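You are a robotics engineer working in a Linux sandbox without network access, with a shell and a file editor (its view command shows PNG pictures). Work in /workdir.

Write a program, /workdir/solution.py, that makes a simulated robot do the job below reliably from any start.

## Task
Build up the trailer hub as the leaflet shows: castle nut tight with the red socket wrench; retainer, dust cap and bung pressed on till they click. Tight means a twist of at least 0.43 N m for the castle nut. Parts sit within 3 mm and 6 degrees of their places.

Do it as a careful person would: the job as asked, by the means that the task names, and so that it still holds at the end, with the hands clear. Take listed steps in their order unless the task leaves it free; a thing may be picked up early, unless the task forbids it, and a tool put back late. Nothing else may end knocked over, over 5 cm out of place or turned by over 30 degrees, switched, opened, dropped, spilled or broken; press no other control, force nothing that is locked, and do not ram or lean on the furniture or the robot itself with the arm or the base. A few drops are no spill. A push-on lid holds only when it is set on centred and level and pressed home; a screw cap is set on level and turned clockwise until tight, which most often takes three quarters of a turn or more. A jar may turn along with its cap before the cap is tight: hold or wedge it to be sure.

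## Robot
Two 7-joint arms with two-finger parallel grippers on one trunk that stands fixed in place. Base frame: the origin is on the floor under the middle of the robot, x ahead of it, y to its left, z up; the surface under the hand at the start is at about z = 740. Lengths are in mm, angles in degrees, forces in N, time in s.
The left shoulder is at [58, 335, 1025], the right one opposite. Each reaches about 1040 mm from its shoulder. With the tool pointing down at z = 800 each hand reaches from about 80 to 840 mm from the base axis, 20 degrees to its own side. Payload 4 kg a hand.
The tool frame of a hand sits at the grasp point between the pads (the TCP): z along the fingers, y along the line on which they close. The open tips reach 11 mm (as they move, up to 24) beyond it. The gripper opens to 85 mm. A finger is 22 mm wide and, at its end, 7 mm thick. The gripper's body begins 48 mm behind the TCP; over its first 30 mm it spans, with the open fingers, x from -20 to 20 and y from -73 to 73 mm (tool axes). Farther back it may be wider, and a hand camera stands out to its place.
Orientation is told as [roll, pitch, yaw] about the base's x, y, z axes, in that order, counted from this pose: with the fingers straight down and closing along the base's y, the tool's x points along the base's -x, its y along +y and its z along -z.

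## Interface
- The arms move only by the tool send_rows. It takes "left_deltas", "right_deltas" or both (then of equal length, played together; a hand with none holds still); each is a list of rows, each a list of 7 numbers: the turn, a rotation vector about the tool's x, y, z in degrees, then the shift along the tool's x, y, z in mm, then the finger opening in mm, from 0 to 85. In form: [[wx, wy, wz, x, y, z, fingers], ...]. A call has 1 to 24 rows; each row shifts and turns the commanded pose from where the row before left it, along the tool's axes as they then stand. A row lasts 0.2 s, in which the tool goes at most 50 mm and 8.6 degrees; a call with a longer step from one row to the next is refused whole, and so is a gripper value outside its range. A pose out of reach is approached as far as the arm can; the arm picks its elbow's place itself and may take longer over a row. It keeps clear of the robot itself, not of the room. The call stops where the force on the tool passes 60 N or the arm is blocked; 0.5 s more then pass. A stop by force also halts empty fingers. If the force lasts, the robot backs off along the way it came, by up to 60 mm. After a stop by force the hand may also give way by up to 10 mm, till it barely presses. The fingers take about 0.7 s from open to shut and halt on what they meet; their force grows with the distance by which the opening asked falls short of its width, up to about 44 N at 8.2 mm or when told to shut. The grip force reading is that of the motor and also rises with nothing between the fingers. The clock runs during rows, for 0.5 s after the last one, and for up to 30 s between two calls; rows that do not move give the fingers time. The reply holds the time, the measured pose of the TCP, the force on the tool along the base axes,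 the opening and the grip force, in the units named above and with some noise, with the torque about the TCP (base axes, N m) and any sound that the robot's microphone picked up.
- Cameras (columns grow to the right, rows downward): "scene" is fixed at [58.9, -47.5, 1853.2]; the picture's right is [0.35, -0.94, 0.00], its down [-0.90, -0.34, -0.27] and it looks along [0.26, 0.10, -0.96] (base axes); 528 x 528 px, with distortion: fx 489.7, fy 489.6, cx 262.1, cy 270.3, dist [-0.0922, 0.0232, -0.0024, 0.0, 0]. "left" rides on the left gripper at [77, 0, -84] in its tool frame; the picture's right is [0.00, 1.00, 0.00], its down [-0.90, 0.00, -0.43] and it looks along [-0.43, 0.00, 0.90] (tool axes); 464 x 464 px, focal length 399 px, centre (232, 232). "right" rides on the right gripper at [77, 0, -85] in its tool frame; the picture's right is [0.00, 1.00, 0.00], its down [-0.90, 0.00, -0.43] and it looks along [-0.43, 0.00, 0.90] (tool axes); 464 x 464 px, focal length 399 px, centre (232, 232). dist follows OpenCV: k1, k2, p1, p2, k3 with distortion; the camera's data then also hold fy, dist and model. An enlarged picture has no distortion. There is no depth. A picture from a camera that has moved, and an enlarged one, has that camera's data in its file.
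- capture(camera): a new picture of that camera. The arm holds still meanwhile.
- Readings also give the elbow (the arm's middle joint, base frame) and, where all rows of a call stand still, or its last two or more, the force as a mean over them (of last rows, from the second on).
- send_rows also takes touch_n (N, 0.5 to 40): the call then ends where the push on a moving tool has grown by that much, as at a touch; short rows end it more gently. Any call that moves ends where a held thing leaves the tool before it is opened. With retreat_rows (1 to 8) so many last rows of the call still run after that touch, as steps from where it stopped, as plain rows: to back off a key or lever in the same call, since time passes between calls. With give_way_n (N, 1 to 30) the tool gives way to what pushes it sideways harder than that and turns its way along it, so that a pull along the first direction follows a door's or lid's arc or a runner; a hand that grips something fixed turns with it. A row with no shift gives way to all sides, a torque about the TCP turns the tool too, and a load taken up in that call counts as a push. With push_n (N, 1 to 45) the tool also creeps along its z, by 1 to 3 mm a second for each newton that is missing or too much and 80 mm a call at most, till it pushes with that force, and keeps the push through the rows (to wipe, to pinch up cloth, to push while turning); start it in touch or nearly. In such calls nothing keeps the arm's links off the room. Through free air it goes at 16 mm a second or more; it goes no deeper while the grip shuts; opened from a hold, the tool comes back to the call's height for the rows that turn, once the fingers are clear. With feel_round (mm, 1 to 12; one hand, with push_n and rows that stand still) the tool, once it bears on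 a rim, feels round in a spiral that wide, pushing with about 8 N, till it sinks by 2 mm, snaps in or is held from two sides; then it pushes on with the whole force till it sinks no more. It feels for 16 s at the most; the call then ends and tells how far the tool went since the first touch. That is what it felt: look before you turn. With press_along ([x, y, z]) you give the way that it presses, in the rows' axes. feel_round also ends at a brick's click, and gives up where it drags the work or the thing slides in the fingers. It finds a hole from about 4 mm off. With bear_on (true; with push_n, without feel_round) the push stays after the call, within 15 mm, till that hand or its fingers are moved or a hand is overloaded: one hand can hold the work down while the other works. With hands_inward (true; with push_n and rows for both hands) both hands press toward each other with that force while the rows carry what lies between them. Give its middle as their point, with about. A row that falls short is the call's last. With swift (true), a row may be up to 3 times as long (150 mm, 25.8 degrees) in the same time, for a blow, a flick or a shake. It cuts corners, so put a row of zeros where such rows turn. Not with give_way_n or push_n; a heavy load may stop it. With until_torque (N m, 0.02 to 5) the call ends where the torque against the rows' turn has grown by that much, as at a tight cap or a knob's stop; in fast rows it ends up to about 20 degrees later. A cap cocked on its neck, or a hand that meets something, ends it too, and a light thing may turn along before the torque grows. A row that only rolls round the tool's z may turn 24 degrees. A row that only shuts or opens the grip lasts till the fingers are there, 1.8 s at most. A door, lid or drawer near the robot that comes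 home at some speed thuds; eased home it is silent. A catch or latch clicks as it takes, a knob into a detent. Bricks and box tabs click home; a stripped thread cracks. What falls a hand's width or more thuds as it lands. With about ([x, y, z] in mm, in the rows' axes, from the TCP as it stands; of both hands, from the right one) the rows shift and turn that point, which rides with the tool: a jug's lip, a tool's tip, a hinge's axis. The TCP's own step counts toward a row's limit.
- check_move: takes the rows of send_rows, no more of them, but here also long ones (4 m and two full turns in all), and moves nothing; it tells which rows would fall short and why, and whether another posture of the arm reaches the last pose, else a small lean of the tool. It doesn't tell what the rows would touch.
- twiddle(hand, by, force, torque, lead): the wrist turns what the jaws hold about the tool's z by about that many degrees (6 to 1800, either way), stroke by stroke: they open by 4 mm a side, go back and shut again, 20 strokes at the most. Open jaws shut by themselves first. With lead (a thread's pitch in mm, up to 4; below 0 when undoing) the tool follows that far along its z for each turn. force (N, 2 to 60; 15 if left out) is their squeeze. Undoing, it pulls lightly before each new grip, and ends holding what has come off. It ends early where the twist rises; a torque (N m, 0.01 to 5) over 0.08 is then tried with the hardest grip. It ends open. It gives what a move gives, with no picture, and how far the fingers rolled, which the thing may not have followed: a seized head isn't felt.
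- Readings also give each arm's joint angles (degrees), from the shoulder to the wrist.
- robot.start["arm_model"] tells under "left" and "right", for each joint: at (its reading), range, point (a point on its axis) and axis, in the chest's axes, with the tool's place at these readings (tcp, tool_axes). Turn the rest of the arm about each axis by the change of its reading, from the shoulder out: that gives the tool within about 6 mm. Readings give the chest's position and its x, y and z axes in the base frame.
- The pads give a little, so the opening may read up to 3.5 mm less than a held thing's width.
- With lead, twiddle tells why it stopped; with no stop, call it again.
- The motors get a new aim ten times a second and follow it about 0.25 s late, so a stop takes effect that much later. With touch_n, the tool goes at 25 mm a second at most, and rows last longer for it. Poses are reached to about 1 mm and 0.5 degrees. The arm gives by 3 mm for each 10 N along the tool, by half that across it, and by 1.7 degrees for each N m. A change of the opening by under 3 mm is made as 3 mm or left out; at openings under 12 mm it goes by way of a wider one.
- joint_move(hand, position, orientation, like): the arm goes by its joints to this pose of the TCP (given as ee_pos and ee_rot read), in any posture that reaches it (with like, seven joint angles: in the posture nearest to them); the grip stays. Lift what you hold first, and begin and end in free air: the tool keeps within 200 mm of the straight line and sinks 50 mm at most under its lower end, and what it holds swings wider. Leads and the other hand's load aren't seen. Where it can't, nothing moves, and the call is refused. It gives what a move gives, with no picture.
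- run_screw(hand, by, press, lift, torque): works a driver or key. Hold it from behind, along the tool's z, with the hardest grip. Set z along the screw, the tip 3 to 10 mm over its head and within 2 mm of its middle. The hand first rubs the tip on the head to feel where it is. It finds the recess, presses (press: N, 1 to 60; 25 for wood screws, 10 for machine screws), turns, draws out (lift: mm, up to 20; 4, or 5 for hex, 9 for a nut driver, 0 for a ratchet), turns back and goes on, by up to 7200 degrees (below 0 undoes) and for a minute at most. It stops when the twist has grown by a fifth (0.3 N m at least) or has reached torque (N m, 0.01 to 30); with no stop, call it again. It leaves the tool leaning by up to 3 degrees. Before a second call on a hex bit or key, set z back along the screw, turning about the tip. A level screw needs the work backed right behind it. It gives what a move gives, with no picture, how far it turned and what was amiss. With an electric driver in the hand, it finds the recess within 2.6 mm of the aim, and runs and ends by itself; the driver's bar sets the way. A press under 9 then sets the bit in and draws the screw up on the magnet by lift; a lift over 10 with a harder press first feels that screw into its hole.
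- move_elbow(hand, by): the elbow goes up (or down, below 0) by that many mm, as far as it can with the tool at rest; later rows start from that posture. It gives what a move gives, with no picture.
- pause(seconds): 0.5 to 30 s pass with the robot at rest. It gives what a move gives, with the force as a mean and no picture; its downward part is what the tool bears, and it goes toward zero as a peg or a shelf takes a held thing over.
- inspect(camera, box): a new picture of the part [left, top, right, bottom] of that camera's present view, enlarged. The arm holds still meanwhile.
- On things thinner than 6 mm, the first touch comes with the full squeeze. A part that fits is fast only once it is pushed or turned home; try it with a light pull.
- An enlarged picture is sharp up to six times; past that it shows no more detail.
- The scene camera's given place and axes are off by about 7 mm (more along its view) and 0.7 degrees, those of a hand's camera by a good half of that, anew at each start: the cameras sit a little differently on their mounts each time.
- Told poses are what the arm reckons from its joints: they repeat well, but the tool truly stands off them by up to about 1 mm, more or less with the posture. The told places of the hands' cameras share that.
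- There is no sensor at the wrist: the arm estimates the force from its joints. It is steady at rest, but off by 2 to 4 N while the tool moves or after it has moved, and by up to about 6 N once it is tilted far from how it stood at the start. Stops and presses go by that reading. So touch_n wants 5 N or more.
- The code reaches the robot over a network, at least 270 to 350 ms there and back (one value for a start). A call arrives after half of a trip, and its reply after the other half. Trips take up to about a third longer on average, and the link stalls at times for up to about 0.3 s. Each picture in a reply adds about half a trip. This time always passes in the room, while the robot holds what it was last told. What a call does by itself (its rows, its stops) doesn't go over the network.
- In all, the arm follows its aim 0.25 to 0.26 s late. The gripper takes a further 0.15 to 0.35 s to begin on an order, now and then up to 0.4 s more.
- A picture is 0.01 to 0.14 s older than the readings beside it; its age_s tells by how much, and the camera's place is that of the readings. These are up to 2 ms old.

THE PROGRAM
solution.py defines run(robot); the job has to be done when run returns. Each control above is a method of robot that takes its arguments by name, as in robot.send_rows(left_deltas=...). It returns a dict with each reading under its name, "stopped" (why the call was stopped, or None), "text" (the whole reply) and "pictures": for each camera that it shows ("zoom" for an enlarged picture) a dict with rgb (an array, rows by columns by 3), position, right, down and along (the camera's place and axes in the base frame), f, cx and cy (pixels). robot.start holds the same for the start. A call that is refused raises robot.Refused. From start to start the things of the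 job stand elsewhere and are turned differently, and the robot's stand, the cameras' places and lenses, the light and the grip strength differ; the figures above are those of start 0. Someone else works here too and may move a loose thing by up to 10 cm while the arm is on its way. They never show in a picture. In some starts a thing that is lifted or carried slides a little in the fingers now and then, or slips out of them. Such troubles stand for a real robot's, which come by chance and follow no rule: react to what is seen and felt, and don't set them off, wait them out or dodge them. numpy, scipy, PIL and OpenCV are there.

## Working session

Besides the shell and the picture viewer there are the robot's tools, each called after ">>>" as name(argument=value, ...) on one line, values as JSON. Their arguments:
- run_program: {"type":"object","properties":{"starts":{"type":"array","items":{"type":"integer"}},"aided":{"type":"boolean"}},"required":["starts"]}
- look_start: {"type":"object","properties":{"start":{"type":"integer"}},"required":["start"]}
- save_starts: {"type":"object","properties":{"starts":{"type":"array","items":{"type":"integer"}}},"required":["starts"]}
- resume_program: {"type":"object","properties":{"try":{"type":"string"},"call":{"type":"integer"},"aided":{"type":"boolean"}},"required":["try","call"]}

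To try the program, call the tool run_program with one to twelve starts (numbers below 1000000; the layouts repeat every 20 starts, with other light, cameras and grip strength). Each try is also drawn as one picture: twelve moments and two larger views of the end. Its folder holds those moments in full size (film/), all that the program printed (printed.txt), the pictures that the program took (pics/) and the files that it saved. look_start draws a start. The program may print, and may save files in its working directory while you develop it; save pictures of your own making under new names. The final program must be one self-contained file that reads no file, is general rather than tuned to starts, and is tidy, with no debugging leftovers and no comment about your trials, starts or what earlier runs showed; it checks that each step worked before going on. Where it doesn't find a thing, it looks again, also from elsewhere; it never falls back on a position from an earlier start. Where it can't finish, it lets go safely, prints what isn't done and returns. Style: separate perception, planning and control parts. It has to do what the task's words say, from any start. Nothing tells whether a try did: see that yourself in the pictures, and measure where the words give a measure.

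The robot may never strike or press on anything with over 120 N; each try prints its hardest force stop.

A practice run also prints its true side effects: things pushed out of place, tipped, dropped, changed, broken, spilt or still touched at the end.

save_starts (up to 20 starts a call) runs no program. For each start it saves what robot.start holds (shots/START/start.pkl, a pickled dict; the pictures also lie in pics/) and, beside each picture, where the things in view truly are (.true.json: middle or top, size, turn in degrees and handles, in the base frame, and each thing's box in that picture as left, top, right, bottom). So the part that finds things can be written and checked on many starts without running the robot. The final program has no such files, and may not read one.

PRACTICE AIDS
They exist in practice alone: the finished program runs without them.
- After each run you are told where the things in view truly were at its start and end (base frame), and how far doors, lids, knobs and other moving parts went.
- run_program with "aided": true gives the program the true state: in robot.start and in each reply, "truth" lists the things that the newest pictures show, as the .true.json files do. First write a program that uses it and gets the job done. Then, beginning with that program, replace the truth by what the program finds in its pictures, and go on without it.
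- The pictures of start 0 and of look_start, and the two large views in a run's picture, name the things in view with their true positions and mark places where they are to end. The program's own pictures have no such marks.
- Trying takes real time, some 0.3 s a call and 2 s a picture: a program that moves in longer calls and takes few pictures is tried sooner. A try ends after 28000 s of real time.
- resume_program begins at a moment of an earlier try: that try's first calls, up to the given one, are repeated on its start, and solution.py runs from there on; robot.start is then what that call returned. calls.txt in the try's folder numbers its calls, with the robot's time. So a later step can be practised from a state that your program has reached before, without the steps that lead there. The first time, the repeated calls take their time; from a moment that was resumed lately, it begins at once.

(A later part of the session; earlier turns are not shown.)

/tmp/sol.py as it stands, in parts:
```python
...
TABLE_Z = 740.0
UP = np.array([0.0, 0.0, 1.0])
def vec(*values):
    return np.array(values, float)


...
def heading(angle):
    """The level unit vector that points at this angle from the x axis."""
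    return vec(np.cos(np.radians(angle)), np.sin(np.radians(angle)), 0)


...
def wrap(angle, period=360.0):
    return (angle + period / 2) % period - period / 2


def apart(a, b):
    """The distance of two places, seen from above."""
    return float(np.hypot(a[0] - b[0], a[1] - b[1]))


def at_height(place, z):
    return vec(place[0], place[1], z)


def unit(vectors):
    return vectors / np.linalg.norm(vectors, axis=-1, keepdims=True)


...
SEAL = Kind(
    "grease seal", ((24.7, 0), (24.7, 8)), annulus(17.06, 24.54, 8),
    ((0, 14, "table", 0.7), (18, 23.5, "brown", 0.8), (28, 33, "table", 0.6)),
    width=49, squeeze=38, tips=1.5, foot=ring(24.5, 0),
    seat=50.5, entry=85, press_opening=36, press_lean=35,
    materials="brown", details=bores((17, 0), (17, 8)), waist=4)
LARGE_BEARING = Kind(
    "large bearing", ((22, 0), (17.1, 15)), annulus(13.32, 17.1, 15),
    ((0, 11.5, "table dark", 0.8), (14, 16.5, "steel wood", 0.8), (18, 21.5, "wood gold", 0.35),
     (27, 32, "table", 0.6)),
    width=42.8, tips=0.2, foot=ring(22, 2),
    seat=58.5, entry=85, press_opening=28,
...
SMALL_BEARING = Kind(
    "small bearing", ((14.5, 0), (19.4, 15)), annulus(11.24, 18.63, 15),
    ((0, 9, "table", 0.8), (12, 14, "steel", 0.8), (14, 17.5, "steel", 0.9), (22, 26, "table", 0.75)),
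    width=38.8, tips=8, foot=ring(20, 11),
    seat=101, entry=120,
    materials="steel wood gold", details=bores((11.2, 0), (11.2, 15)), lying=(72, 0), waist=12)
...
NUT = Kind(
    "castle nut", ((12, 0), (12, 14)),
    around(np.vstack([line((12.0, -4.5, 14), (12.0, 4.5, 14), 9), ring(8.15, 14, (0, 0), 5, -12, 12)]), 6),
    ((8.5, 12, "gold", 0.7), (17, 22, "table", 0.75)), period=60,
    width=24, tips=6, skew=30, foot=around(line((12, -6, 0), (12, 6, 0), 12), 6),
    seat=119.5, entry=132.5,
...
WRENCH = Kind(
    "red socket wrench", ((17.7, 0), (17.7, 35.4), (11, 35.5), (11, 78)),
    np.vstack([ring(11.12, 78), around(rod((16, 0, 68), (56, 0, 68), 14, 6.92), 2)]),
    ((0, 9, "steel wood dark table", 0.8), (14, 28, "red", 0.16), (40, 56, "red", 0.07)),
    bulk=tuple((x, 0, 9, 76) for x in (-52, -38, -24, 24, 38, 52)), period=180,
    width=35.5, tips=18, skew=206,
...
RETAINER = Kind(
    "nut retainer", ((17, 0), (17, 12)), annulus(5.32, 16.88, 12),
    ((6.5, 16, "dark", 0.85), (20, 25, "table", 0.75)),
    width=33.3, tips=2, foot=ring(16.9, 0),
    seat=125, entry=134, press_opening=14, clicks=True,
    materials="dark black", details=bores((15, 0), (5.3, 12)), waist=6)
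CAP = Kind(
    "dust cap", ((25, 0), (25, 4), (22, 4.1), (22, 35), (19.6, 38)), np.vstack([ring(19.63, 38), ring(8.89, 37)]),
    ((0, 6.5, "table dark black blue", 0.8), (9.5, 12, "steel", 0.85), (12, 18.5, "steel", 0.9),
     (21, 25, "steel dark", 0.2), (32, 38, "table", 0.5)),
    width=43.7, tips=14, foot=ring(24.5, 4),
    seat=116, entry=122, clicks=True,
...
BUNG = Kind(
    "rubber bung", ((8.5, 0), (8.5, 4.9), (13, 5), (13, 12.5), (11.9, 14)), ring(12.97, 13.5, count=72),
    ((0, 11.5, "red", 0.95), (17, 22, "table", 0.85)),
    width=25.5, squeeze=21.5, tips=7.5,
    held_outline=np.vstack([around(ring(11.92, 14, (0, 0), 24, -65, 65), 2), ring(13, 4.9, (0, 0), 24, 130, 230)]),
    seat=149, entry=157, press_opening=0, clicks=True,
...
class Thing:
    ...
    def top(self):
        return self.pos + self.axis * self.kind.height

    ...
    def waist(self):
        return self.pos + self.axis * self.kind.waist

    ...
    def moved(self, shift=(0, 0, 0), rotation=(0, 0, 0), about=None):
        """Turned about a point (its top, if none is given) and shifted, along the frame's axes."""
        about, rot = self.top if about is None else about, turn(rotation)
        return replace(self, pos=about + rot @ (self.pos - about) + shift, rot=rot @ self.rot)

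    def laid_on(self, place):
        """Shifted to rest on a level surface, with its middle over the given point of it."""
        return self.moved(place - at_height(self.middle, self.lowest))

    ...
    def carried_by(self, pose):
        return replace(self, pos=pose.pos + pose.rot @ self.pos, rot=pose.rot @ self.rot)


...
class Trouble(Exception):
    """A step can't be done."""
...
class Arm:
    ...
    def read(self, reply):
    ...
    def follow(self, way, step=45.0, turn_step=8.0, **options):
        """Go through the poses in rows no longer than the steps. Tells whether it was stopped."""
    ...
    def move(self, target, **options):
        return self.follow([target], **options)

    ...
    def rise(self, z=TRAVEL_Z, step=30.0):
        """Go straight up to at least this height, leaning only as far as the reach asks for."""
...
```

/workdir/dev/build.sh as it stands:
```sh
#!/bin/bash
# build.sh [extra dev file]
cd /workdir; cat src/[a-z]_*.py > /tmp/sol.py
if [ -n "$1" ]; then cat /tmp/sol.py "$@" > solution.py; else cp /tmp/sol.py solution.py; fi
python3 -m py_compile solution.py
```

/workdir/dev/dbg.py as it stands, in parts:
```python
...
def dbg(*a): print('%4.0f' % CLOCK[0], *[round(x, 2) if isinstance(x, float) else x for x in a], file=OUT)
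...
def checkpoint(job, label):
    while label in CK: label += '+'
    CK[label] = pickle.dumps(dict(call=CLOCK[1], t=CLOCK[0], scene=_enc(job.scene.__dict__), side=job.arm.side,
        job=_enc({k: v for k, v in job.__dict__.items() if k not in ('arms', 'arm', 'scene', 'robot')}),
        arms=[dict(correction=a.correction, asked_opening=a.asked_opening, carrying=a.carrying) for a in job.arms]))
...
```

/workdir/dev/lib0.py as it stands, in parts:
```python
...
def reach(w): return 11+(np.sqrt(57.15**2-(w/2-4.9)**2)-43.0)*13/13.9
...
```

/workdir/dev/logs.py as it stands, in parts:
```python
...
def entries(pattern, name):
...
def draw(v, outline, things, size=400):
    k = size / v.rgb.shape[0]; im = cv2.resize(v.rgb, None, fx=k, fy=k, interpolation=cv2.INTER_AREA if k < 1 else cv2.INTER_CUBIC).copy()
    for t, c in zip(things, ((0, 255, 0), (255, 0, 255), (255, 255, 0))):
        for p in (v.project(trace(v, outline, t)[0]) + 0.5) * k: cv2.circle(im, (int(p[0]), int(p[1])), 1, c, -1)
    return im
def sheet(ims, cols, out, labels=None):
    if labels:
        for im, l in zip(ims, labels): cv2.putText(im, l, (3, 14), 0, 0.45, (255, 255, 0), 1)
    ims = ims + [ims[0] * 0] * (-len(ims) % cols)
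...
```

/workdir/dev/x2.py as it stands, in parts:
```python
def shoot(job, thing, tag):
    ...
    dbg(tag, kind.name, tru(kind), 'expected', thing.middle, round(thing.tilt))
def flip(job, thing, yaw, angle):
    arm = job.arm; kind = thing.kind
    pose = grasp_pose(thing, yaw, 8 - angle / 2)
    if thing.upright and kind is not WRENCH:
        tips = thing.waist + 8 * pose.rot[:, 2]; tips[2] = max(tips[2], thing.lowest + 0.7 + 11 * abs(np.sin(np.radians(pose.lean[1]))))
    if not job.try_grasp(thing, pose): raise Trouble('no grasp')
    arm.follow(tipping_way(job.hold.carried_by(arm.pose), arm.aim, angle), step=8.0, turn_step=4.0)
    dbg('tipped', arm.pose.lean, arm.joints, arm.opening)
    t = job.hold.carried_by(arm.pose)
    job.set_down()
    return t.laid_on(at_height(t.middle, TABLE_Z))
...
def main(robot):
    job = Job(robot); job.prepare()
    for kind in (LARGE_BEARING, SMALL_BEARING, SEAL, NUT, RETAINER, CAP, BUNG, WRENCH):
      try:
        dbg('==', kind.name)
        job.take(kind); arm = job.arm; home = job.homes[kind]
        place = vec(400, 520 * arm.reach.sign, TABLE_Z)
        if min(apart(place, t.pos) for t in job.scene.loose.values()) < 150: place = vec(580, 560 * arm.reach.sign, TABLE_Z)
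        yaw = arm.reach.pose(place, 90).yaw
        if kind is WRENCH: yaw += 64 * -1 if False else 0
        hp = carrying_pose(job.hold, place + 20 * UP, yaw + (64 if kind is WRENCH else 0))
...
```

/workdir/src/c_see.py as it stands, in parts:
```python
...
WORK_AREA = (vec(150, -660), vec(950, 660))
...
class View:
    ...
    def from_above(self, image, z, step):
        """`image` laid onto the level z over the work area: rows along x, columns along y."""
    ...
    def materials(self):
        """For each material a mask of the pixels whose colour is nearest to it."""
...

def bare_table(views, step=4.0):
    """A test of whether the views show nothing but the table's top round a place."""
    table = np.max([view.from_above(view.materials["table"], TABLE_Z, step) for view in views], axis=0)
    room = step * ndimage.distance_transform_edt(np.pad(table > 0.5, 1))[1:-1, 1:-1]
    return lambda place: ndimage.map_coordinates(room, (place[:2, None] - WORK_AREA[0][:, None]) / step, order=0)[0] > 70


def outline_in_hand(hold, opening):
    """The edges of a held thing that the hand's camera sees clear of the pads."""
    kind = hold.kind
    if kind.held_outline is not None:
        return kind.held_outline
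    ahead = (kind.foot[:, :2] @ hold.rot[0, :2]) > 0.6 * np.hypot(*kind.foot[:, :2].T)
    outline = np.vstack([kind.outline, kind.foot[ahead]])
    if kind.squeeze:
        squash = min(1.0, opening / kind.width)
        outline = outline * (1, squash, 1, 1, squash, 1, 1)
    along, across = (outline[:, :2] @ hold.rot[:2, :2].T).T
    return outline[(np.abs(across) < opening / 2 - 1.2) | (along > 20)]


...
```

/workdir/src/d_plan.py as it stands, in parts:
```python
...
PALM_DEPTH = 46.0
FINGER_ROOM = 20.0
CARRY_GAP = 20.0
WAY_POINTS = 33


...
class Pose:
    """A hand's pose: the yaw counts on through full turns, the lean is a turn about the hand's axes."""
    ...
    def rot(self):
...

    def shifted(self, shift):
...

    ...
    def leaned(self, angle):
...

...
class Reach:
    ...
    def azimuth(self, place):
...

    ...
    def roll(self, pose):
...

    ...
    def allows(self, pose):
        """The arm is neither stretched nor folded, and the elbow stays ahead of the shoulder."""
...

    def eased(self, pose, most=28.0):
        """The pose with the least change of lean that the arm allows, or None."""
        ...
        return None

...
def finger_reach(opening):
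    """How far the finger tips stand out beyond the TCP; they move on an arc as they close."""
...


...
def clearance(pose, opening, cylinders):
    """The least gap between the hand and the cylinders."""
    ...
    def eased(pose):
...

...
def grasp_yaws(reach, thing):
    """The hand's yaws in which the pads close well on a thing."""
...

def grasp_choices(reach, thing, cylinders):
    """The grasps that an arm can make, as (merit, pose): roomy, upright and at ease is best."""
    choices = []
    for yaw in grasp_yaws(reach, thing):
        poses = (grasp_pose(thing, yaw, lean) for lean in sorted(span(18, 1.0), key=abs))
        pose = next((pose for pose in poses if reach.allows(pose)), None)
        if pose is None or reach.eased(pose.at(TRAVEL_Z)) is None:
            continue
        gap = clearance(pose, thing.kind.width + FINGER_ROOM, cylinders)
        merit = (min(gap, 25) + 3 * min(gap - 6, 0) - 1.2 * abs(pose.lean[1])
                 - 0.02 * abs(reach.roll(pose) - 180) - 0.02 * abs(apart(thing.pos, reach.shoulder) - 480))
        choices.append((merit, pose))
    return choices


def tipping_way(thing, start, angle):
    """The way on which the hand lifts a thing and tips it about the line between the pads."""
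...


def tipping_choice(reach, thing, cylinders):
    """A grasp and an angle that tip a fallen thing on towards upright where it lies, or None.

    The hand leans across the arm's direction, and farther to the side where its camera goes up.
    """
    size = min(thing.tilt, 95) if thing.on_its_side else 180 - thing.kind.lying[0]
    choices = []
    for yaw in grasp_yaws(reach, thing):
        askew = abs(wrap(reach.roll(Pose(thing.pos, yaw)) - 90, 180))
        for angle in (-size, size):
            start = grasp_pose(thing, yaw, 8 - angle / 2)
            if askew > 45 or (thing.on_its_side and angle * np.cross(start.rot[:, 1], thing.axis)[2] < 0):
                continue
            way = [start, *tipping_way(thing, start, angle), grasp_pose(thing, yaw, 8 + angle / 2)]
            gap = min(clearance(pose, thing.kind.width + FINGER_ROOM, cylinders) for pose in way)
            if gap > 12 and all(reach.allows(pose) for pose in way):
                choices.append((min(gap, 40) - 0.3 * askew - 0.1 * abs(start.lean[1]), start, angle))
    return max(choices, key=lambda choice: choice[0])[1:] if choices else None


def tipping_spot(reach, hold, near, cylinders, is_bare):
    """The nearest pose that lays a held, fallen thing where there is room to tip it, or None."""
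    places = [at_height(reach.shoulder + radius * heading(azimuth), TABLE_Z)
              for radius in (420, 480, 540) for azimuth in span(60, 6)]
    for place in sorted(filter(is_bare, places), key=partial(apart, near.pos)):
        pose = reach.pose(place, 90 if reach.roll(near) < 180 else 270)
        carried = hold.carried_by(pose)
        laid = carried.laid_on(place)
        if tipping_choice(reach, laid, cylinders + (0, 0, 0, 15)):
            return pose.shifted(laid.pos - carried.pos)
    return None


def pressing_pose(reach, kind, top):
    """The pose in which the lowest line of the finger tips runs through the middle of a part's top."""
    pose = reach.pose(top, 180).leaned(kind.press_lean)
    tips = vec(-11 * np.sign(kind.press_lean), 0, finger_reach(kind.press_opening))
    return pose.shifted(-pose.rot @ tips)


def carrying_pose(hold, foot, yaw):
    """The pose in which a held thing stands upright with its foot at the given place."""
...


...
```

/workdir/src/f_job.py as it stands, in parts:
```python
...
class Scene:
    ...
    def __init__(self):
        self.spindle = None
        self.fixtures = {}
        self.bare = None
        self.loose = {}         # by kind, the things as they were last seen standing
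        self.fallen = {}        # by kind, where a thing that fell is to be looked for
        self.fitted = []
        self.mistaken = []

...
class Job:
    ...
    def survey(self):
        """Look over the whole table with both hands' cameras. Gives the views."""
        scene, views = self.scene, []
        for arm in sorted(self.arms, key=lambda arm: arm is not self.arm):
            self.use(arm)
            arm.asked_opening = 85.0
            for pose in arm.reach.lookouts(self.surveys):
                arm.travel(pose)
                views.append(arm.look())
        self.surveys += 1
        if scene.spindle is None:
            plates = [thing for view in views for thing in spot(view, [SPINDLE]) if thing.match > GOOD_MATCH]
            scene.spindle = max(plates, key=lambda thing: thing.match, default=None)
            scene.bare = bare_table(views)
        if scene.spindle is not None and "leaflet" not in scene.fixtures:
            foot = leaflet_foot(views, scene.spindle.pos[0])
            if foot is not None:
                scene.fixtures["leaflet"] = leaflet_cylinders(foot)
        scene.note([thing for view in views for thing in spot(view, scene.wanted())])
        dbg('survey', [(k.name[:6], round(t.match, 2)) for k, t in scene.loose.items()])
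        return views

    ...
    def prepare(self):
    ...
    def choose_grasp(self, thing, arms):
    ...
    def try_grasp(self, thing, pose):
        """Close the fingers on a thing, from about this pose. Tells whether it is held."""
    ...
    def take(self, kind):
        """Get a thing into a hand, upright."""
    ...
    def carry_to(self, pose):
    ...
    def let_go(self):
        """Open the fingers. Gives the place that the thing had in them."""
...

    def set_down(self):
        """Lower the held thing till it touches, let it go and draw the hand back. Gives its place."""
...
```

```bash
cd /workdir; sed -n '5,$p' runs/036_start7/dbg.txt | cut -c1-150 | grep -v "^ *File\|\^\^\|~~"
```

```text
  88 axis left [480.  -50.2 740. ] 0.02
  88 == large bearing
  88   grasp left [404.6  84.2 740. ] roll 170 lean 0.0 gap 32
  92   grasp left [402.8  83.1 740. ] roll 180 lean 0.0 gap 25
 103   close 1.0 e(0.7 -0.2 0.5 t0) moved [ 0.9 -1.3  0. ]
 110   gripped [0.1 0.1 0.5] 42.9 [0.9 0.8 0.8]
 111   carry [785, 785, 832, 845, 840, 838, 785, 785, 785, 785, 785, 783]
 123   set down -0.0 [0.6 0.2 1.7]
 138   close 0.99 e(0.5 -0.6 0.6 t0) moved [ 1.5 -0.   0. ]
 150    stop [408.1 504.6 768.4] [1.2 1.2 0.9] stopped in row 1 (left hand): the held thing left the tool; the commanded pose is now the 
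 150   gripped [ 2.7 -3.2  4.3] 0.0 [1.2 1.2 0.9]
 151 TROUBLE Trouble('no grasp')
 154 == small bearing
 154   grasp left [402.7 271.6 740. ] roll 180 lean 0.0 gap 40
 156   grasp left [404.5 271.9 740. ] roll 180 lean 0.0 gap 40
 166   close 1.0 e(0.4 -0.1 0.5 t0) moved [-0.1  0.1  0. ]
 177   gripped [ 0.3 -0.1  0.1] 38.3 [-0.3 -1.1  1.8]
 179   carry [870, 870, 870, 870, 870, 870, 870, 870, 870, 870, 870, 791]
 188   set down 14.6 [ 1.5 -0.5 -0.4]
 202   close 0.31 e(0.7 -1.3 -7.4 t36) moved [ 3. -3.  0.]
 202 TROUBLE Trouble('no grasp')
 205 == grease seal
 205   grasp left [332.4  -3.6 740. ] roll 190 lean 0.0 gap 25
 210   grasp left [332.6  -4.2 740. ] roll 190 lean 0.0 gap 25
 221   close 0.9 e(0.4 -0.2 0.0 t0) moved [-0.2 -0.   0. ]
 226   gripped [-0.   0.5  0.1] 39.1 [0.8 1.2 3.2]
 228   carry [865, 865, 865, 865, 865, 865, 865, 865, 865, 865, 865, 783]
 242   set down 14.8 [ 2.  -0.5  1.7]
 257   close 0.36 e(-5.0 6.9 -14.9 t0) moved [-4.   8.2  0. ]
 257 TROUBLE Trouble('no grasp')
 260 == castle nut
 260   grasp right [ 620.3 -116.8  740. ] roll 18 lean 0.0 gap 27
 271   grasp right [ 620.1 -112.9  740. ] roll 136 lean 0.0 gap 10
 283   close 0.99 e(-0.1 1.1 0.0 y1 t0) moved [-0.2 -0.   0. ]
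 289   gripped [ 0.1 -0.1 -0.2] 24.1 [0.1 0.  3.3]
 290   carry [870, 870, 870, 870, 870, 870, 870, 870, 870, 870, 870, 790]
 304   set down -0.2 [-0.3 -0.5  1.1]
 319   close 0.92 e(0.7 2.6 0.1 y0 t0) moved [0.3 0.7 0. ]
 331   gripped [ 0.7 -0.3  0. ] 24.1 [ 1.5 -2.1  0.2]
 337 tipped [-0.3 52.7  0. ] [-69.8  83.6 -60.3  58.2  11.9  73.6 104.6] 24.1
 340   set down 3.6 [-0.9  1.5  5. ]
 352 side castle nut ([588.0, -562.0, 752.0], -25.0, 90) expected [ 582.5 -560.3  752. ] 90
 365    loc 0.34 [0.4 1.7 0. ]
 365   close 1.0 e(0.0 0.0 0.0 y3 t90) moved [0. 0. 0.]
 371   gripped [-0.  -0.1  0.5] 27.5 [ 0.2 -2.   1.8]
 378 tipped [-0.1 52.9  0. ] [-67.9  83.3 -58.8  57.3  10.1  73.5 105.2] 27.5
 381   set down 6.7 [-1.7  0.7  5. ]
 394 down castle nut ([586.0, -565.0, 747.0], -52.0, 180) expected [ 588.5 -561.1  747.1] 180
 394   grasp right [ 586.  -565.   754.1] roll 208 lean 0.0 gap 143
 405    loc 0.95 [-0.2  1.1  0. ]
 405   close 1.0 e(0.0 0.0 0.1 y-30 t180) moved [0. 0. 0.]
 412   gripped [ 0.  -0.3  0.4] 27.5 [ 0.7 -1.   3.3]
 413   carry [865, 865, 865, 865, 865, 865, 865, 865, 865, 865, 865, 785]
 427   set down 0.0 [0.6 0.6 0.7]
 432 == nut retainer
 432   grasp right [ 438.6 -328.1  740. ] roll 180 lean 0.0 gap 27
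 435   grasp right [ 436.  -320.2  740. ] roll 180 lean 0.0 gap 27
 446   close 1.0 e(0.1 1.7 0.0 t0) moved [ 0. -0.  0.]
 457   gripped [0.4 0.7 0.4] 32.8 [ 0.8 -1.1  1.4]
 459   carry [865, 865, 865, 865, 865, 865, 865, 865, 865, 865, 865, 786]
 470   set down 0.0 [-1.5 -2.3  0.8]
 485   close 0.92 e(-0.7 1.1 0.1 t0) moved [-0.8  1.4  0. ]
 492   gripped [-0.3 -0.1 -0.4] 32.8 [ 2.4 -0.6  1.1]
 498 tipped [-0.1 52.5  0. ] [-71.2  83.6 -62.4  61.5  14.2  71.1 101.9] 32.8
 501   set down 0.5 [-1.   0.7  6.3]
 513 side nut retainer ([579.0, -558.0, 756.0], -23.0, 90) expected [ 579.3 -557.9  757. ] 90
 526    loc 0.59 [0.5 2.7 0. ]
 526   close 1.0 e(0.0 -0.0 1.0 t90) moved [0. 0. 0.]
 534   gripped [0.2 0.  0.2] 32.8 [ 0.6 -2.9 -0.4]
 541 tipped [ 0.2 52.7  0. ] [-70.1  82.1 -60.7  62.   11.6  70.9 102.4] 32.8
 546   set down 7.7 [-0.6  0.5  6. ]
 558 down nut retainer ([579.0, -558.0, 756.0], -23.0, 90) expected [ 579.6 -556.7  746.1] 180
 558   grasp right [ 579.  -558.   752.1] roll 180 lean 0.0 gap 141
 568    loc 0.65 [1.1 5.2 0. ]
 568   close 1.0 e(0.0 0.0 -9.9 t90) moved [0. 0. 0.]
 576   gripped [-0.1 -0.3 -0.1] 32.8 [ 0.  -1.3  1.8]
 578   carry [865, 865, 865, 865, 865, 865, 865, 865, 865, 865, 865, 784]
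 589   set down 0.1 [-0.2 -1.3  3.8]
 594 == dust cap
 594   grasp right [ 373.2 -426.5  740. ] roll 180 lean 0.0 gap 42
 596   grasp right [ 373.7 -426.   740. ] roll 180 lean 0.0 gap 42
 605   close 1.0 e(-0.3 1.1 0.0 t0) moved [0.  0.2 0. ]
 616   gripped [-0.2 -0.  -0.1] 43.5 [ 0.2 -0.8  0.8]
 617   carry [875, 875, 875, 875, 875, 875, 875, 875, 875, 875, 875, 796]
 625   set down -0.0 [-0.4  0.1  2.7]
 639   close 0.79 e(24.7 -91.9 0.2 t0) moved [-1.7  0.2  0. ]
 650   gripped [0.  0.4 0.2] 43.5 [ 0.2 -3.7 -1. ]
 658 tipped [ 0.3 55.3 -0. ] [-100.1   81.2  -68.7   98.4   22.    58.7   96.4] 43.5
 662   set down -0.8 [-1.5  0.7  3.6]
 674 side dust cap ([374.0, -427.0, 759.0], 113.0, 0) expected [ 400.3 -516.7  763.7] 95
 687 TROUBLE Trouble('no grasp')
 689 == rubber bung
 689   grasp left [ 307.4 -104.3  740. ] roll 180 lean 0.0 gap 40
 699   grasp left [ 307.3 -104.4  740. ] roll 180 lean 0.0 gap 40
 710   close 0.99 e(0.4 0.2 0.0 t0) moved [ 0.1 -0.3  0. ]
 720   gripped [-0.5 -0.2 -0. ] 25.2 [1.2 0.5 2.1]
 722   carry [870, 870, 870, 870, 870, 870, 870, 870, 870, 870, 870, 791]
 738   set down 15.6 [ 0.1 -1.5  0.4]
 752   close 0.49 e(101.7 616.2 0.0 t0) moved [ 8.2 -8.4  0. ]
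 752 TROUBLE Trouble('no grasp')
 755 == red socket wrench
 755   grasp right [ 530.5 -259.9  740. ] roll 159 lean 0.0 gap 68
 762   grasp right [ 532.8 -261.1  740. ] roll 159 lean 0.0 gap 54
 771   close 0.98 e(1.6 1.0 0.0 y-1 t0) moved [-0.1  0.1  0. ]
 778   gripped [-0.1 -0.2  0.3] 34.8 [-1.2 -0.7  1.1]
 780   carry [880, 880, 880, 880, 880, 880, 880, 880, 880, 880, 880, 801]
 788   carry fell short [ 407.8 -523.7  823.3] [-43.3  31.5 -18.6 114.7  15.8  34.5 139.9]
 795   set down 40.0 [-1.2  0.   0.7]
 798     ['heard: thud']
 809   close 0.31 e(-112.5 -262.4 0.7 y47 t0) moved [ 7.1 -0.2  0. ]
 809 TROUBLE Trouble('no grasp')
 811 Traceback (most recent call last):
    try: main(Spy(robot))
    checkpoint(job, 'end')
    CK[label] = pickle.dumps(dict(call=CLOCK[1], t=CLOCK[0], scene=_enc(job.scene.__dict__), side=job.arm.side,
        job=_enc({k: v for k, v in job.__dict__.items() if k not in ('arms', 'arm', 'scene', 'robot')}),
        arms=[dict(correction=a.correction, asked_opening=a.asked_opening, carrying=a.carrying) for a in job.arms]))
AttributeError: Can't get local object 'bare_table.<locals>.<lambda>'
```

```bash
cd /workdir/dev; python3 - <<'E'
from logs import *
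ims=[];lab=[]
for run,v,a,tr,t in entries('036*','zoom'):
    ims.append(draw(v,np.zeros((0,7)),[],250)); lab.append('%s %d'%(a[0].kind.name,t))
sheet(ims,5,'/tmp/h.png',lab)
E
```

```text
(no output)
```

View /tmp/h.png

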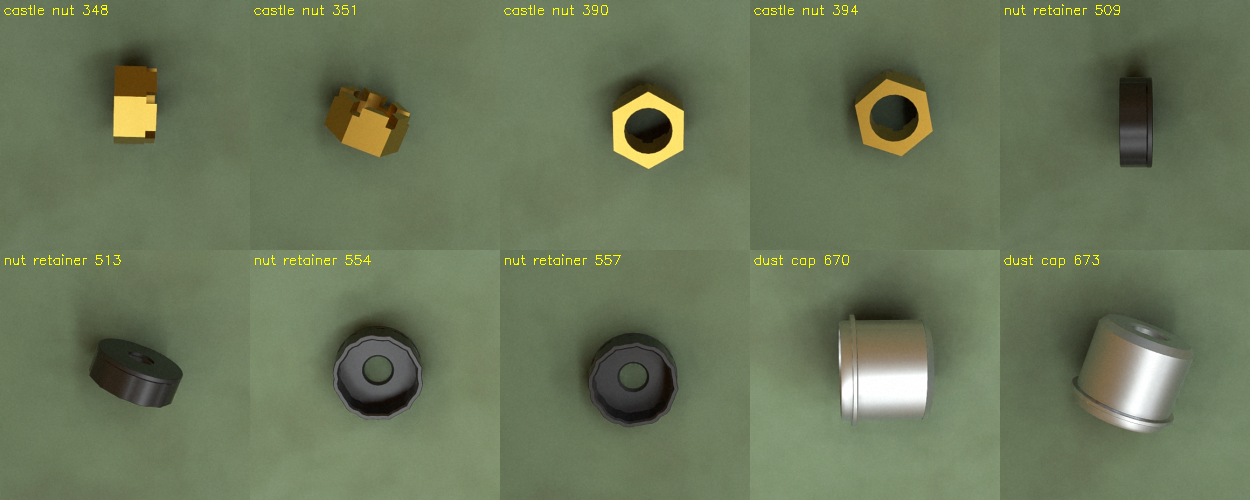

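```bash
cd /workdir; python3 - <<'E'
p='src/c_see.py'; s=open(p).read()
a=s.index('def bare_table'); b=s.index('def outline_in_hand')
s=s[:a]+'''def bare_places(views):
    """Places round which the views show nothing but the table's top."""
    step, stride = 4.0, 10
    table = np.max([view.from_above(view.materials["table"], TABLE_Z, step) for view in views], axis=0)
    room = step * ndimage.distance_transform_edt(np.pad(table > 0.5, 1))[1:-1:stride, 1:-1:stride]
    return [at_height(WORK_AREA[0] + step * stride * cell, TABLE_Z) for cell in np.argwhere(room > 100)]


'''+s[b:]
open(p,'w').write(s)
p='src/d_plan.py'; s=open(p).read()
a=s.index('def tipping_choice'); b=s.index('def pressing_pose')
s=s[:a]+'''def tipping_choice(reach, thing, cylinders):
    """A grasp and an angle that tip a fallen thing on towards upright where it lies, or None.

    The hand leans across the arm's direction, and farthest to the side where its camera goes up.
    """
    size = min(thing.tilt, 95) if thing.on_its_side else min(180 - thing.kind.lying[0], 90)
    choices = []
    for yaw in grasp_yaws(reach, thing):
        askew = abs(wrap(reach.roll(Pose(thing.pos, yaw)) - 90, 180))
        backwards = thing.on_its_side and np.cross(heading(yaw + 90), thing.axis)[2] < 0
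        first, last = (MOST_LEAN, MOST_LEAN - size) if backwards else (MOST_LEAN - size, MOST_LEAN)
        start = grasp_pose(thing, yaw, first)
        way = [start, *tipping_way(thing, start, last - first), grasp_pose(thing, yaw, last)]
        if askew <= 45 and all(reach.allows(pose) for pose in way):
            gap = min(clearance(pose, thing.kind.width + FINGER_ROOM, cylinders) for pose in way)
            if gap > 12:
                choices.append((min(gap, 40) - 0.3 * askew - 5 * backwards, start, last - first))
    return max(choices, key=lambda choice: choice[0])[1:] if choices else None


def tipping_spot(reach, hold, near, cylinders, places):
    """The nearest pose that lays a held, fallen thing where there is room to tip it, or None."""
    for place in sorted(places, key=partial(apart, near.pos)):
        pose = reach.pose(place, 90 if reach.roll(near) < 180 else 270)
        carried = hold.carried_by(pose)
        laid = carried.laid_on(place)
        at_ease = 400 < apart(place, reach.shoulder) < 560 and abs(reach.azimuth(place)) < 60
        if at_ease and tipping_choice(reach, laid, cylinders + (0, 0, 0, 15)):
            return pose.shifted(laid.pos - carried.pos)
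    return None


'''+s[b:]
s=s.replace('CARRY_GAP = 20.0\n','CARRY_GAP = 20.0\nMOST_LEAN = 54.0\n')
open(p,'w').write(s)
p='src/f_job.py'; s=open(p).read()
s=s.replace('bare_table(views)','bare_places(views)').replace('self.bare = None','self.bare = []')
open(p,'w').write(s)

p='dev/x2.py'; s=open(p).read()
s=s[:s.index('def flip')]+'''
_gp = grasp_pose
def grasp_pose(thing, yaw, lean):
    if abs(lean) < 20 or not thing.upright: return _gp(thing, yaw, lean)
    pose = Pose(thing.pos, yaw).leaned(lean)
    tips = thing.waist + 8 * pose.rot[:, 2]; tips[2] = max(tips[2], thing.lowest + 0.5 + 11 * abs(np.sin(np.radians(lean))))
    return replace(pose, pos=tips - finger_reach(thing.kind.width) * pose.rot[:, 2])
def flip(job, thing, yaw, angle):
    arm = job.arm; kind = thing.kind
    pose = grasp_pose(thing, yaw, 54 - angle)
    if not job.try_grasp(thing, pose): raise Trouble('no grasp')
    arm.follow(tipping_way(job.hold.carried_by(arm.pose), arm.aim, angle), step=8.0, turn_step=4.0)
    dbg('tipped', arm.pose.lean, arm.joints, arm.opening)
    t = job.hold.carried_by(arm.pose)
    job.set_down()
    return t.laid_on(at_height(t.middle, TABLE_Z))
_locate = locate
def locate(view, guess, half):
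    s = _locate(view, guess, half)
    if guess.upright: return s
    dbg('   loc', round(s.match, 2), s.pos - guess.pos)
    return s if s.match > 0.6 else replace(guess, match=1.0)
def retilt(t, tilt):
    t = t.moved(rotation=(tilt - t.tilt) * unit(np.cross(UP, t.axis)), about=t.middle); return t.laid_on(at_height(t.middle, TABLE_Z))
def main(robot):
    global grasp_yaws
    job = Job(robot); job.prepare()
    spots = {1: [(400, 480), (580, 480)], -1: [(400, -480), (580, -480)]}
    for kind in (CAP, RETAINER, NUT, LARGE_BEARING, SMALL_BEARING, SEAL, BUNG, WRENCH):
      try:
        dbg('==', kind.name)
        job.take(kind); arm = job.arm; home = job.homes[kind]
        place = vec(*spots[arm.reach.sign][0], TABLE_Z)
        yaw = arm.reach.pose(place, 90).yaw
        job.carry_to(carrying_pose(job.hold, place + 20 * UP, yaw + (64 if kind is WRENCH else 0)))
        t = job.hold.carried_by(arm.pose); job.set_down(); t = t.laid_on(at_height(t.middle, TABLE_Z)); arm.rise()
        if kind is WRENCH: grasp_yaws = lambda reach, thing: [yaw]
        t = retilt(flip(job, t, yaw, 85 if kind is LARGE_BEARING else min(kind.lying[0], 95)), kind.lying[0])
        shoot(job, t, 'side')
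        if kind is WRENCH: break
        t = retilt(flip(job, t, yaw, min(180 - t.tilt, 95)), 179.9)
        shoot(job, t, 'down')
        if job.try_grasp(t, job.choose_grasp(t, [arm])[1]):
            arm.move(arm.aim.shifted(20 * UP), step=8.0)
            job.carry_to(arm.reach.eased(arm.reach.pose(at_height(home.pos, arm.aim.pos[2]), 180))); job.set_down(); arm.rise()
            job.scene.loose[kind] = home
        else: raise Trouble('x')
      except Trouble as e:
        dbg('TROUBLE', repr(e))
        if job.hold: job.let_go()
        job.arm.rise(); spots[job.arm.reach.sign].pop(0); job.scene.loose[kind] = replace(home, pos=place)
    checkpoint(job, 'end')
'''
open(p,'w').write(s)
E
dev/build.sh dev/dbg.py dev/x2.py
```

```text
(no output)
```

>>> run_program(starts=[7], aided=true)

```text
start 7: the program ran to its end; ended at 771 s after 363 calls; force stops 1, the hardest at 60 N; side effects: axle bung is still touched; picture: runs/037_start7/film.png
truly, at the start (base frame, mm): grease seal middle [332.0, -4.0, 744.0], turned -108.0 degrees; large bearing middle [403.0, 82.0, 747.0], turned -60.0 degrees; hub casting middle [538.0, 218.0, 775.0], turned 77.0 degrees; small bearing middle [404.0, 272.0, 747.0], turned 67.0 degrees; spindle washer middle [370.0, -190.0, 760.0], turned -90.0 degrees; castle nut middle [620.0, -114.0, 747.0], turned 34.0 degrees; nut retainer middle [436.0, -322.0, 746.0], turned -72.0 degrees; dust cap middle [374.0, -427.0, 759.0], turned 113.0 degrees; rubber bung middle [307.0, -105.0, 747.0], turned 136.0 degrees; red socket wrench middle [531.0, -262.0, 779.0], turned -124.0 degrees; trailer hub leaflet middle [773.0, -162.0, 873.0], turned -86.0 degrees
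truly, at the end (base frame, mm): grease seal middle [579.0, 480.0, 744.0], turned -141.0 degrees; large bearing middle [399.0, 494.0, 747.0], turned -87.0 degrees; hub casting middle [538.0, 218.0, 775.0], turned 77.0 degrees; small bearing middle [404.0, 273.0, 747.0], turned 0.0 degrees; spindle washer middle [370.0, -190.0, 760.0], turned -90.0 degrees; castle nut middle [623.0, -113.0, 747.0], turned 172.0 degrees; nut retainer middle [401.0, -480.0, 746.0], turned -8.0 degrees; dust cap middle [373.0, -424.0, 759.0], turned 129.0 degrees; rubber bung middle [307.0, -105.0, 767.0], turned 136.0 degrees; red socket wrench middle [531.0, -262.0, 779.0], turned -124.0 degrees
Traceback (most recent call last):
  File "solution.py", line 1787, in run
    try: main(Spy(robot))
         ~~~~^^^^^^^^^^^^
  File "solution.py", line 1833, in main
    place = vec(*spots[arm.reach.sign][0], TABLE_Z)
                 ~~~~~~~~~~~~~~~~~~~~~^^^
IndexError: list index out of range
```

```bash
cd /workdir; sed -n '6,$p' runs/037_start7/dbg.txt | cut -c1-130 | grep -v "^ *File\|\^\^\|~~\|grasp [lr]\|carry \["; cd dev; python3 - <<'E'
from logs import *
ims=[];lab=[]
for run,v,a,tr,t in entries('037*','zoom'):
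    ims.append(draw(v,np.zeros((0,7)),[],200)); lab.append('%s %d'%(a[0].kind.name,t))
sheet(ims,6,'/tmp/h.png',lab)
E
```

```text
  88 == dust cap
 106   close 1.0 e(-0.4 1.1 0.0 t0) moved [ 0.3 -0.1  0. ]
 117   gripped [0.4 0.2 0.1] 43.5 [ 0.3 -0.4  1.4]
 125   set down -0.0 [1.  0.1 0.9]
 139   close 0.69 e(-0.5 -0.3 0.1 t0) moved [-1.3 -0.6  0. ]
 148   gripped [0.3 0.1 0.2] 43.5 [ 0.5 -2.1  0.5]
 155 tipped [-0.3 53.8 -0. ] [-97.   83.1 -72.  102.6  28.3  57.5  91. ] 43.5
 160   set down -1.5 [-3.1  1.3  5.4]
 172 side dust cap ([401.0, -480.0, 763.0], 153.0, 95) expected [ 400.6 -478.8  763.6] 95
 184    loc 0.52 [-0.1  0.9  0. ]
 184   close 1.0 e(-0.4 1.2 0.6 t95) moved [0. 0. 0.]
 193   gripped [-0.1  0.5  0.5] 47.6 [-0.8 -1.9  1.3]
 200 tipped [ 0.2 54.1 -0. ] [-98.5  89.3 -79.5 102.8  37.   61.8  81.9] 47.6
 205   set down 1.3 [-0.9  0.8  4.7]
 217 down dust cap ([401.0, -480.0, 763.0], 153.0, 95) expected [ 399.9 -479.8  759. ] 180
 227    loc 0.56 [-0.1  0.7  0. ]
 227   close 1.0 e(-1.1 0.2 -4.0 t95) moved [0. 0. 0.]
 234   gripped [ 0.4 -0.4  0.9] 47.6 [-1.  -0.2  2.4]
 241   set down -0.0 [-0.1 -0.3  2.8]
 246 == nut retainer
 259   close 0.96 e(-0.1 1.4 0.0 t0) moved [-0.  -0.4  0. ]
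 265   gripped [-0.1  0.3 -0.2] 32.8 [ 0.8 -0.5  4.3]
 274   set down 0.0 [-0.5 -0.9  1. ]
 288 TROUBLE Trouble('no grasp')
 291 == castle nut
 314   close 0.94 e(0.5 -0.2 0.0 y2 t0) moved [0.1 0.2 0. ]
 323   gripped [ 0.2  0.2 -0. ] 24.1 [ 0.5 -0.7  0.5]
 340   set down 0.3 [-1.   0.6  2.1]
 355   close 0.93 e(-0.2 -0.1 0.1 y-1 t0) moved [ 0.5 -0.   0. ]
 362   gripped [0.2 0.2 0.4] 24.1 [1.1 0.4 3. ]
 369 tipped [ 0.2 54.1  0. ] [-88.3  70.4 -47.5 101.5  -0.1  51.6 121.2] 24.1
 372   set down 2.2 [-2.8 -1.5  1.5]
 384 side castle nut ([394.0, 476.0, 752.0], -27.0, 90) expected [400.2 477.5 752. ] 90
 397    loc 0.33 [-6.3 -2.6  0. ]
 397   close 1.0 e(6.2 1.5 0.0 y-11 t90) moved [0. 0. 0.]
 405   gripped [-0.1 -0.1 -0.4] 27.5 [2.  1.8 3. ]
 411 tipped [ 0.4 54.4  0. ] [-94.8  81.7 -65.5 101.2  23.2  55.5  99. ] 27.5
 415   set down 6.7 [-2.2 -4.1  2.3]
 427 down castle nut ([394.0, 476.0, 752.0], -27.0, 90) expected [400.6 477.4 747. ] 180
 437    loc 0.95 [-0.5  3.7  0. ]
 437   close 0.95 e(6.1 5.2 -5.0 y11 t90) moved [-0.5  3.7  0. ]
 444   gripped [-0.3  0.1 -0.3] 24.1 [-0.3  0.5  0.8]
 462   set down -0.0 [ 1.7 -1.5  2.3]
 467 == large bearing
 480   close 1.0 e(0.4 -0.4 0.5 t0) moved [-0.1 -1.1  0. ]
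 488   gripped [0.3 0.1 0. ] 42.3 [0.6 0.  2.7]
 501   set down -0.1 [1.1 0.1 2.6]
 515   close 0.98 e(0.6 -0.5 0.6 t0) moved [0.8 0.5 0. ]
 526    stop [410.3 468.5 776.4] [1.7 0.  4.5] stopped in row 1 (left hand): the force on the tool passed its limit at 60 N (the r
 526   gripped [ 4.9 -4.3 11.4] 0.0 [1.7 0.  4.5]
 528 TROUBLE Trouble('no grasp')
 530 == small bearing
 543   close 1.0 e(0.4 -0.2 0.5 t0) moved [-0.4 -0.1  0. ]
 551   gripped [ 0.1 -0.1 -0.2] 38.3 [-2.9 -0.1  0.9]
 561   set down -0.2 [0.3 0.3 1.2]
 574   close 0.98 e(0.6 0.2 0.6 t0) moved [0.4 0.1 0. ]
 587   gripped [ 0.5  0.7 -0. ] 38.3 [ 0.9 -0.2  2.7]
 592 tipped [-0.1 54.1 -0. ] [-68.4  87.5 -72.4  66.9  23.9  71.6  95.5] 38.3
 596   set down 1.2 [-2.2 -2.4  2.8]
 607 side small bearing ([582.0, 476.0, 758.0], 12.0, 72) expected [582.3 476.6 756.1] 72
 621    loc 0.53 [-0.6  3.2  0. ]
 621   close 1.0 e(0.3 0.6 -1.9 t72) moved [0. 0. 0.]
 634   gripped [-0.2  0.2  0.1] 38.0 [0.9 1.4 2.8]
 641 tipped [ 0.2 54.  -0. ] [-67.5  86.5 -70.8  66.8  22.1  71.4  96.9] 38.0
 645   set down 6.5 [-2.  -2.4  2.9]
 658 down small bearing ([582.0, 476.0, 758.0], 12.0, 72) expected [581.4 480.2 747.5] 180
 669    loc 0.46 [0.2 1.9 0. ]
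 669   close 1.0 e(-0.6 4.2 -10.5 t72) moved [0. 0. 0.]
 679   gripped [0.5 0.2 0.9] 38.3 [-1.1  0.5  2.6]
 688   set down 0.1 [0.5 0.5 1.3]
 693 == grease seal
 706   close 0.9 e(0.2 -0.2 0.0 t0) moved [-0.9 -0.8  0. ]
 711   gripped [0.2 0.1 0.9] 39.1 [ 1.3 -0.1  4.5]
 727   set down -0.5 [0.7 0.4 2.2]
 742   close 0.45 e(1.3 -1.7 0.2 t0) moved [ 1.4 -2.3  0. ]
 742 TROUBLE Trouble('no grasp')
 746 == rubber bung
 760   close 1.0 e(-0.1 0.0 0.0 t0) moved [-0.7 -1.   0. ]
 770   gripped [-0.   0.3 -0.1] 25.2 [1.1 1.  2.2]
 771 Traceback (most recent call last):
    try: main(Spy(robot))
    place = vec(*spots[arm.reach.sign][0], TABLE_Z)
IndexError: list index out of range
```

View /tmp/h.png

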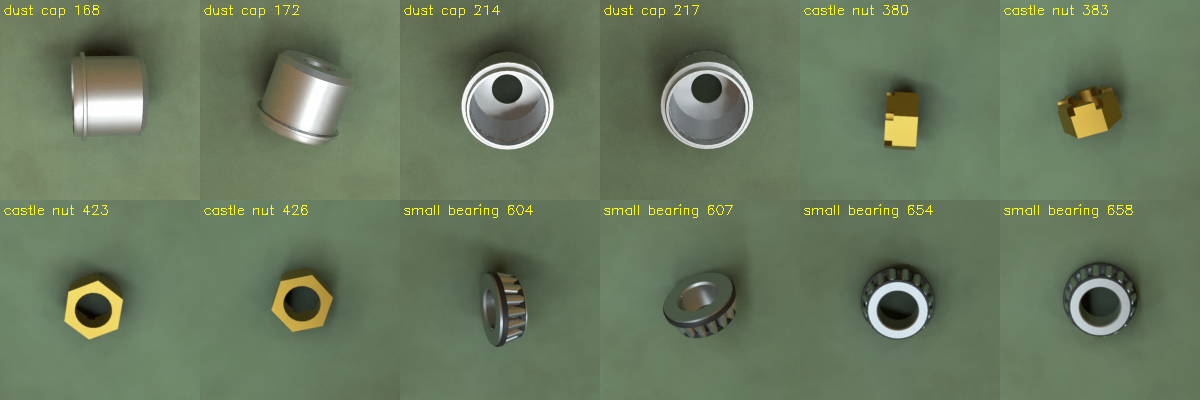

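```bash
cd /workdir; python3 - <<'E'
p='src/d_plan.py'; s=open(p).read()
a=s.index('def grasp_pose'); b=s.index('def grasp_choices')
s=s[:a]+'''def grasp_pose(thing, yaw, lean):
    """The pose in which the finger tips close on the thing at the height that suits it."""
    kind = thing.kind
    pose = Pose(thing.pos, yaw).leaned(lean)
    cosine, sine, _ = heading(abs(lean))
    if thing.upright:
        tips = thing.pos + UP * (kind.tips + PAD_HALF * sine)
    else:
        # The pads overlap the waist as far as their lowest corner, which stays off the table, lets them.
        room = thing.waist[2] - thing.lowest - 0.4
        sideways = min(PAD_HALF, 0.45 * room / max(sine, 0.01))
        lengthways = min(8, (room - sideways * sine) / cosine)
        tips = thing.waist + pose.rot @ vec(np.sign(lean) * (PAD_HALF - sideways), 0, lengthways)
    return replace(pose, pos=tips - finger_reach(kind.width) * pose.rot[:, 2])


'''+s[b:]
s=s.replace('FINGER_ROOM = 20.0\n','PAD_HALF = 11.0\nFINGER_ROOM = 20.0\n').replace('vec(-11 * np.sign(kind.press_lean)','vec(-PAD_HALF * np.sign(kind.press_lean)')
open(p,'w').write(s)
p='dev/x2.py'; s=open(p).read()
a=s.index('    pose = Pose(thing.pos, yaw).leaned(lean)'); b=s.index('def flip')
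s=s[:a]+'''    class T(Thing): upright = False
    return _gp(T(thing.kind, thing.pos, thing.rot), yaw, lean)
'''+s[b:]
s=s.replace("(CAP, RETAINER, NUT, LARGE_BEARING, SMALL_BEARING, SEAL, BUNG, WRENCH)","(LARGE_BEARING, SEAL, BUNG, WRENCH)")
s=s.replace("    if guess.upright: return s\n","    if guess.upright: return replace(s, match=1.0) if s.match > 0.35 else s\n")
s=s.replace("-1: [(400, -480), (580, -480)]","-1: [(580, -480)]").replace("[(400, 480), (580, 480)]","[(400, 480), (580, 480), (490, 560)]")
s=s.replace("    for kind in (LARGE","    checkpoint(job, 'ready')\n    for kind in (LARGE")
open(p,'w').write(s)
E
dev/build.sh dev/dbg.py dev/x2.py
```

```text
(no output)
```

>>> run_program(starts=[7], aided=true)

```text
start 7: the program ran to its end; ended at 565 s after 269 calls; force stops 0; side effects: none; picture: runs/038_start7/film.png
truly, at the start (base frame, mm): grease seal middle [332.0, -4.0, 744.0], turned -108.0 degrees; large bearing middle [403.0, 82.0, 747.0], turned -60.0 degrees; hub casting middle [538.0, 218.0, 775.0], turned 77.0 degrees; small bearing middle [404.0, 272.0, 747.0], turned 67.0 degrees; spindle washer middle [370.0, -190.0, 760.0], turned -90.0 degrees; castle nut middle [620.0, -114.0, 747.0], turned 34.0 degrees; nut retainer middle [436.0, -322.0, 746.0], turned -72.0 degrees; dust cap middle [374.0, -427.0, 759.0], turned 113.0 degrees; rubber bung middle [307.0, -105.0, 747.0], turned 136.0 degrees; red socket wrench middle [531.0, -262.0, 779.0], turned -124.0 degrees; trailer hub leaflet middle [773.0, -162.0, 873.0], turned -86.0 degrees
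truly, at the end (base frame, mm): grease seal middle [584.0, 479.0, 765.0], turned -164.0 degrees; hub casting middle [538.0, 218.0, 775.0], turned 77.0 degrees; small bearing middle [404.0, 272.0, 747.0], turned 67.0 degrees; spindle washer middle [370.0, -190.0, 760.0], turned -90.0 degrees; castle nut middle [620.0, -114.0, 747.0], turned 34.0 degrees; nut retainer middle [436.0, -322.0, 746.0], turned -72.0 degrees; dust cap middle [374.0, -427.0, 759.0], turned 113.0 degrees; rubber bung middle [305.0, -103.0, 747.0], turned -139.0 degrees; red socket wrench middle [575.0, -500.0, 757.0], turned -15.0 degrees; trailer hub leaflet middle [773.0, -162.0, 873.0], turned -86.0 degrees
```

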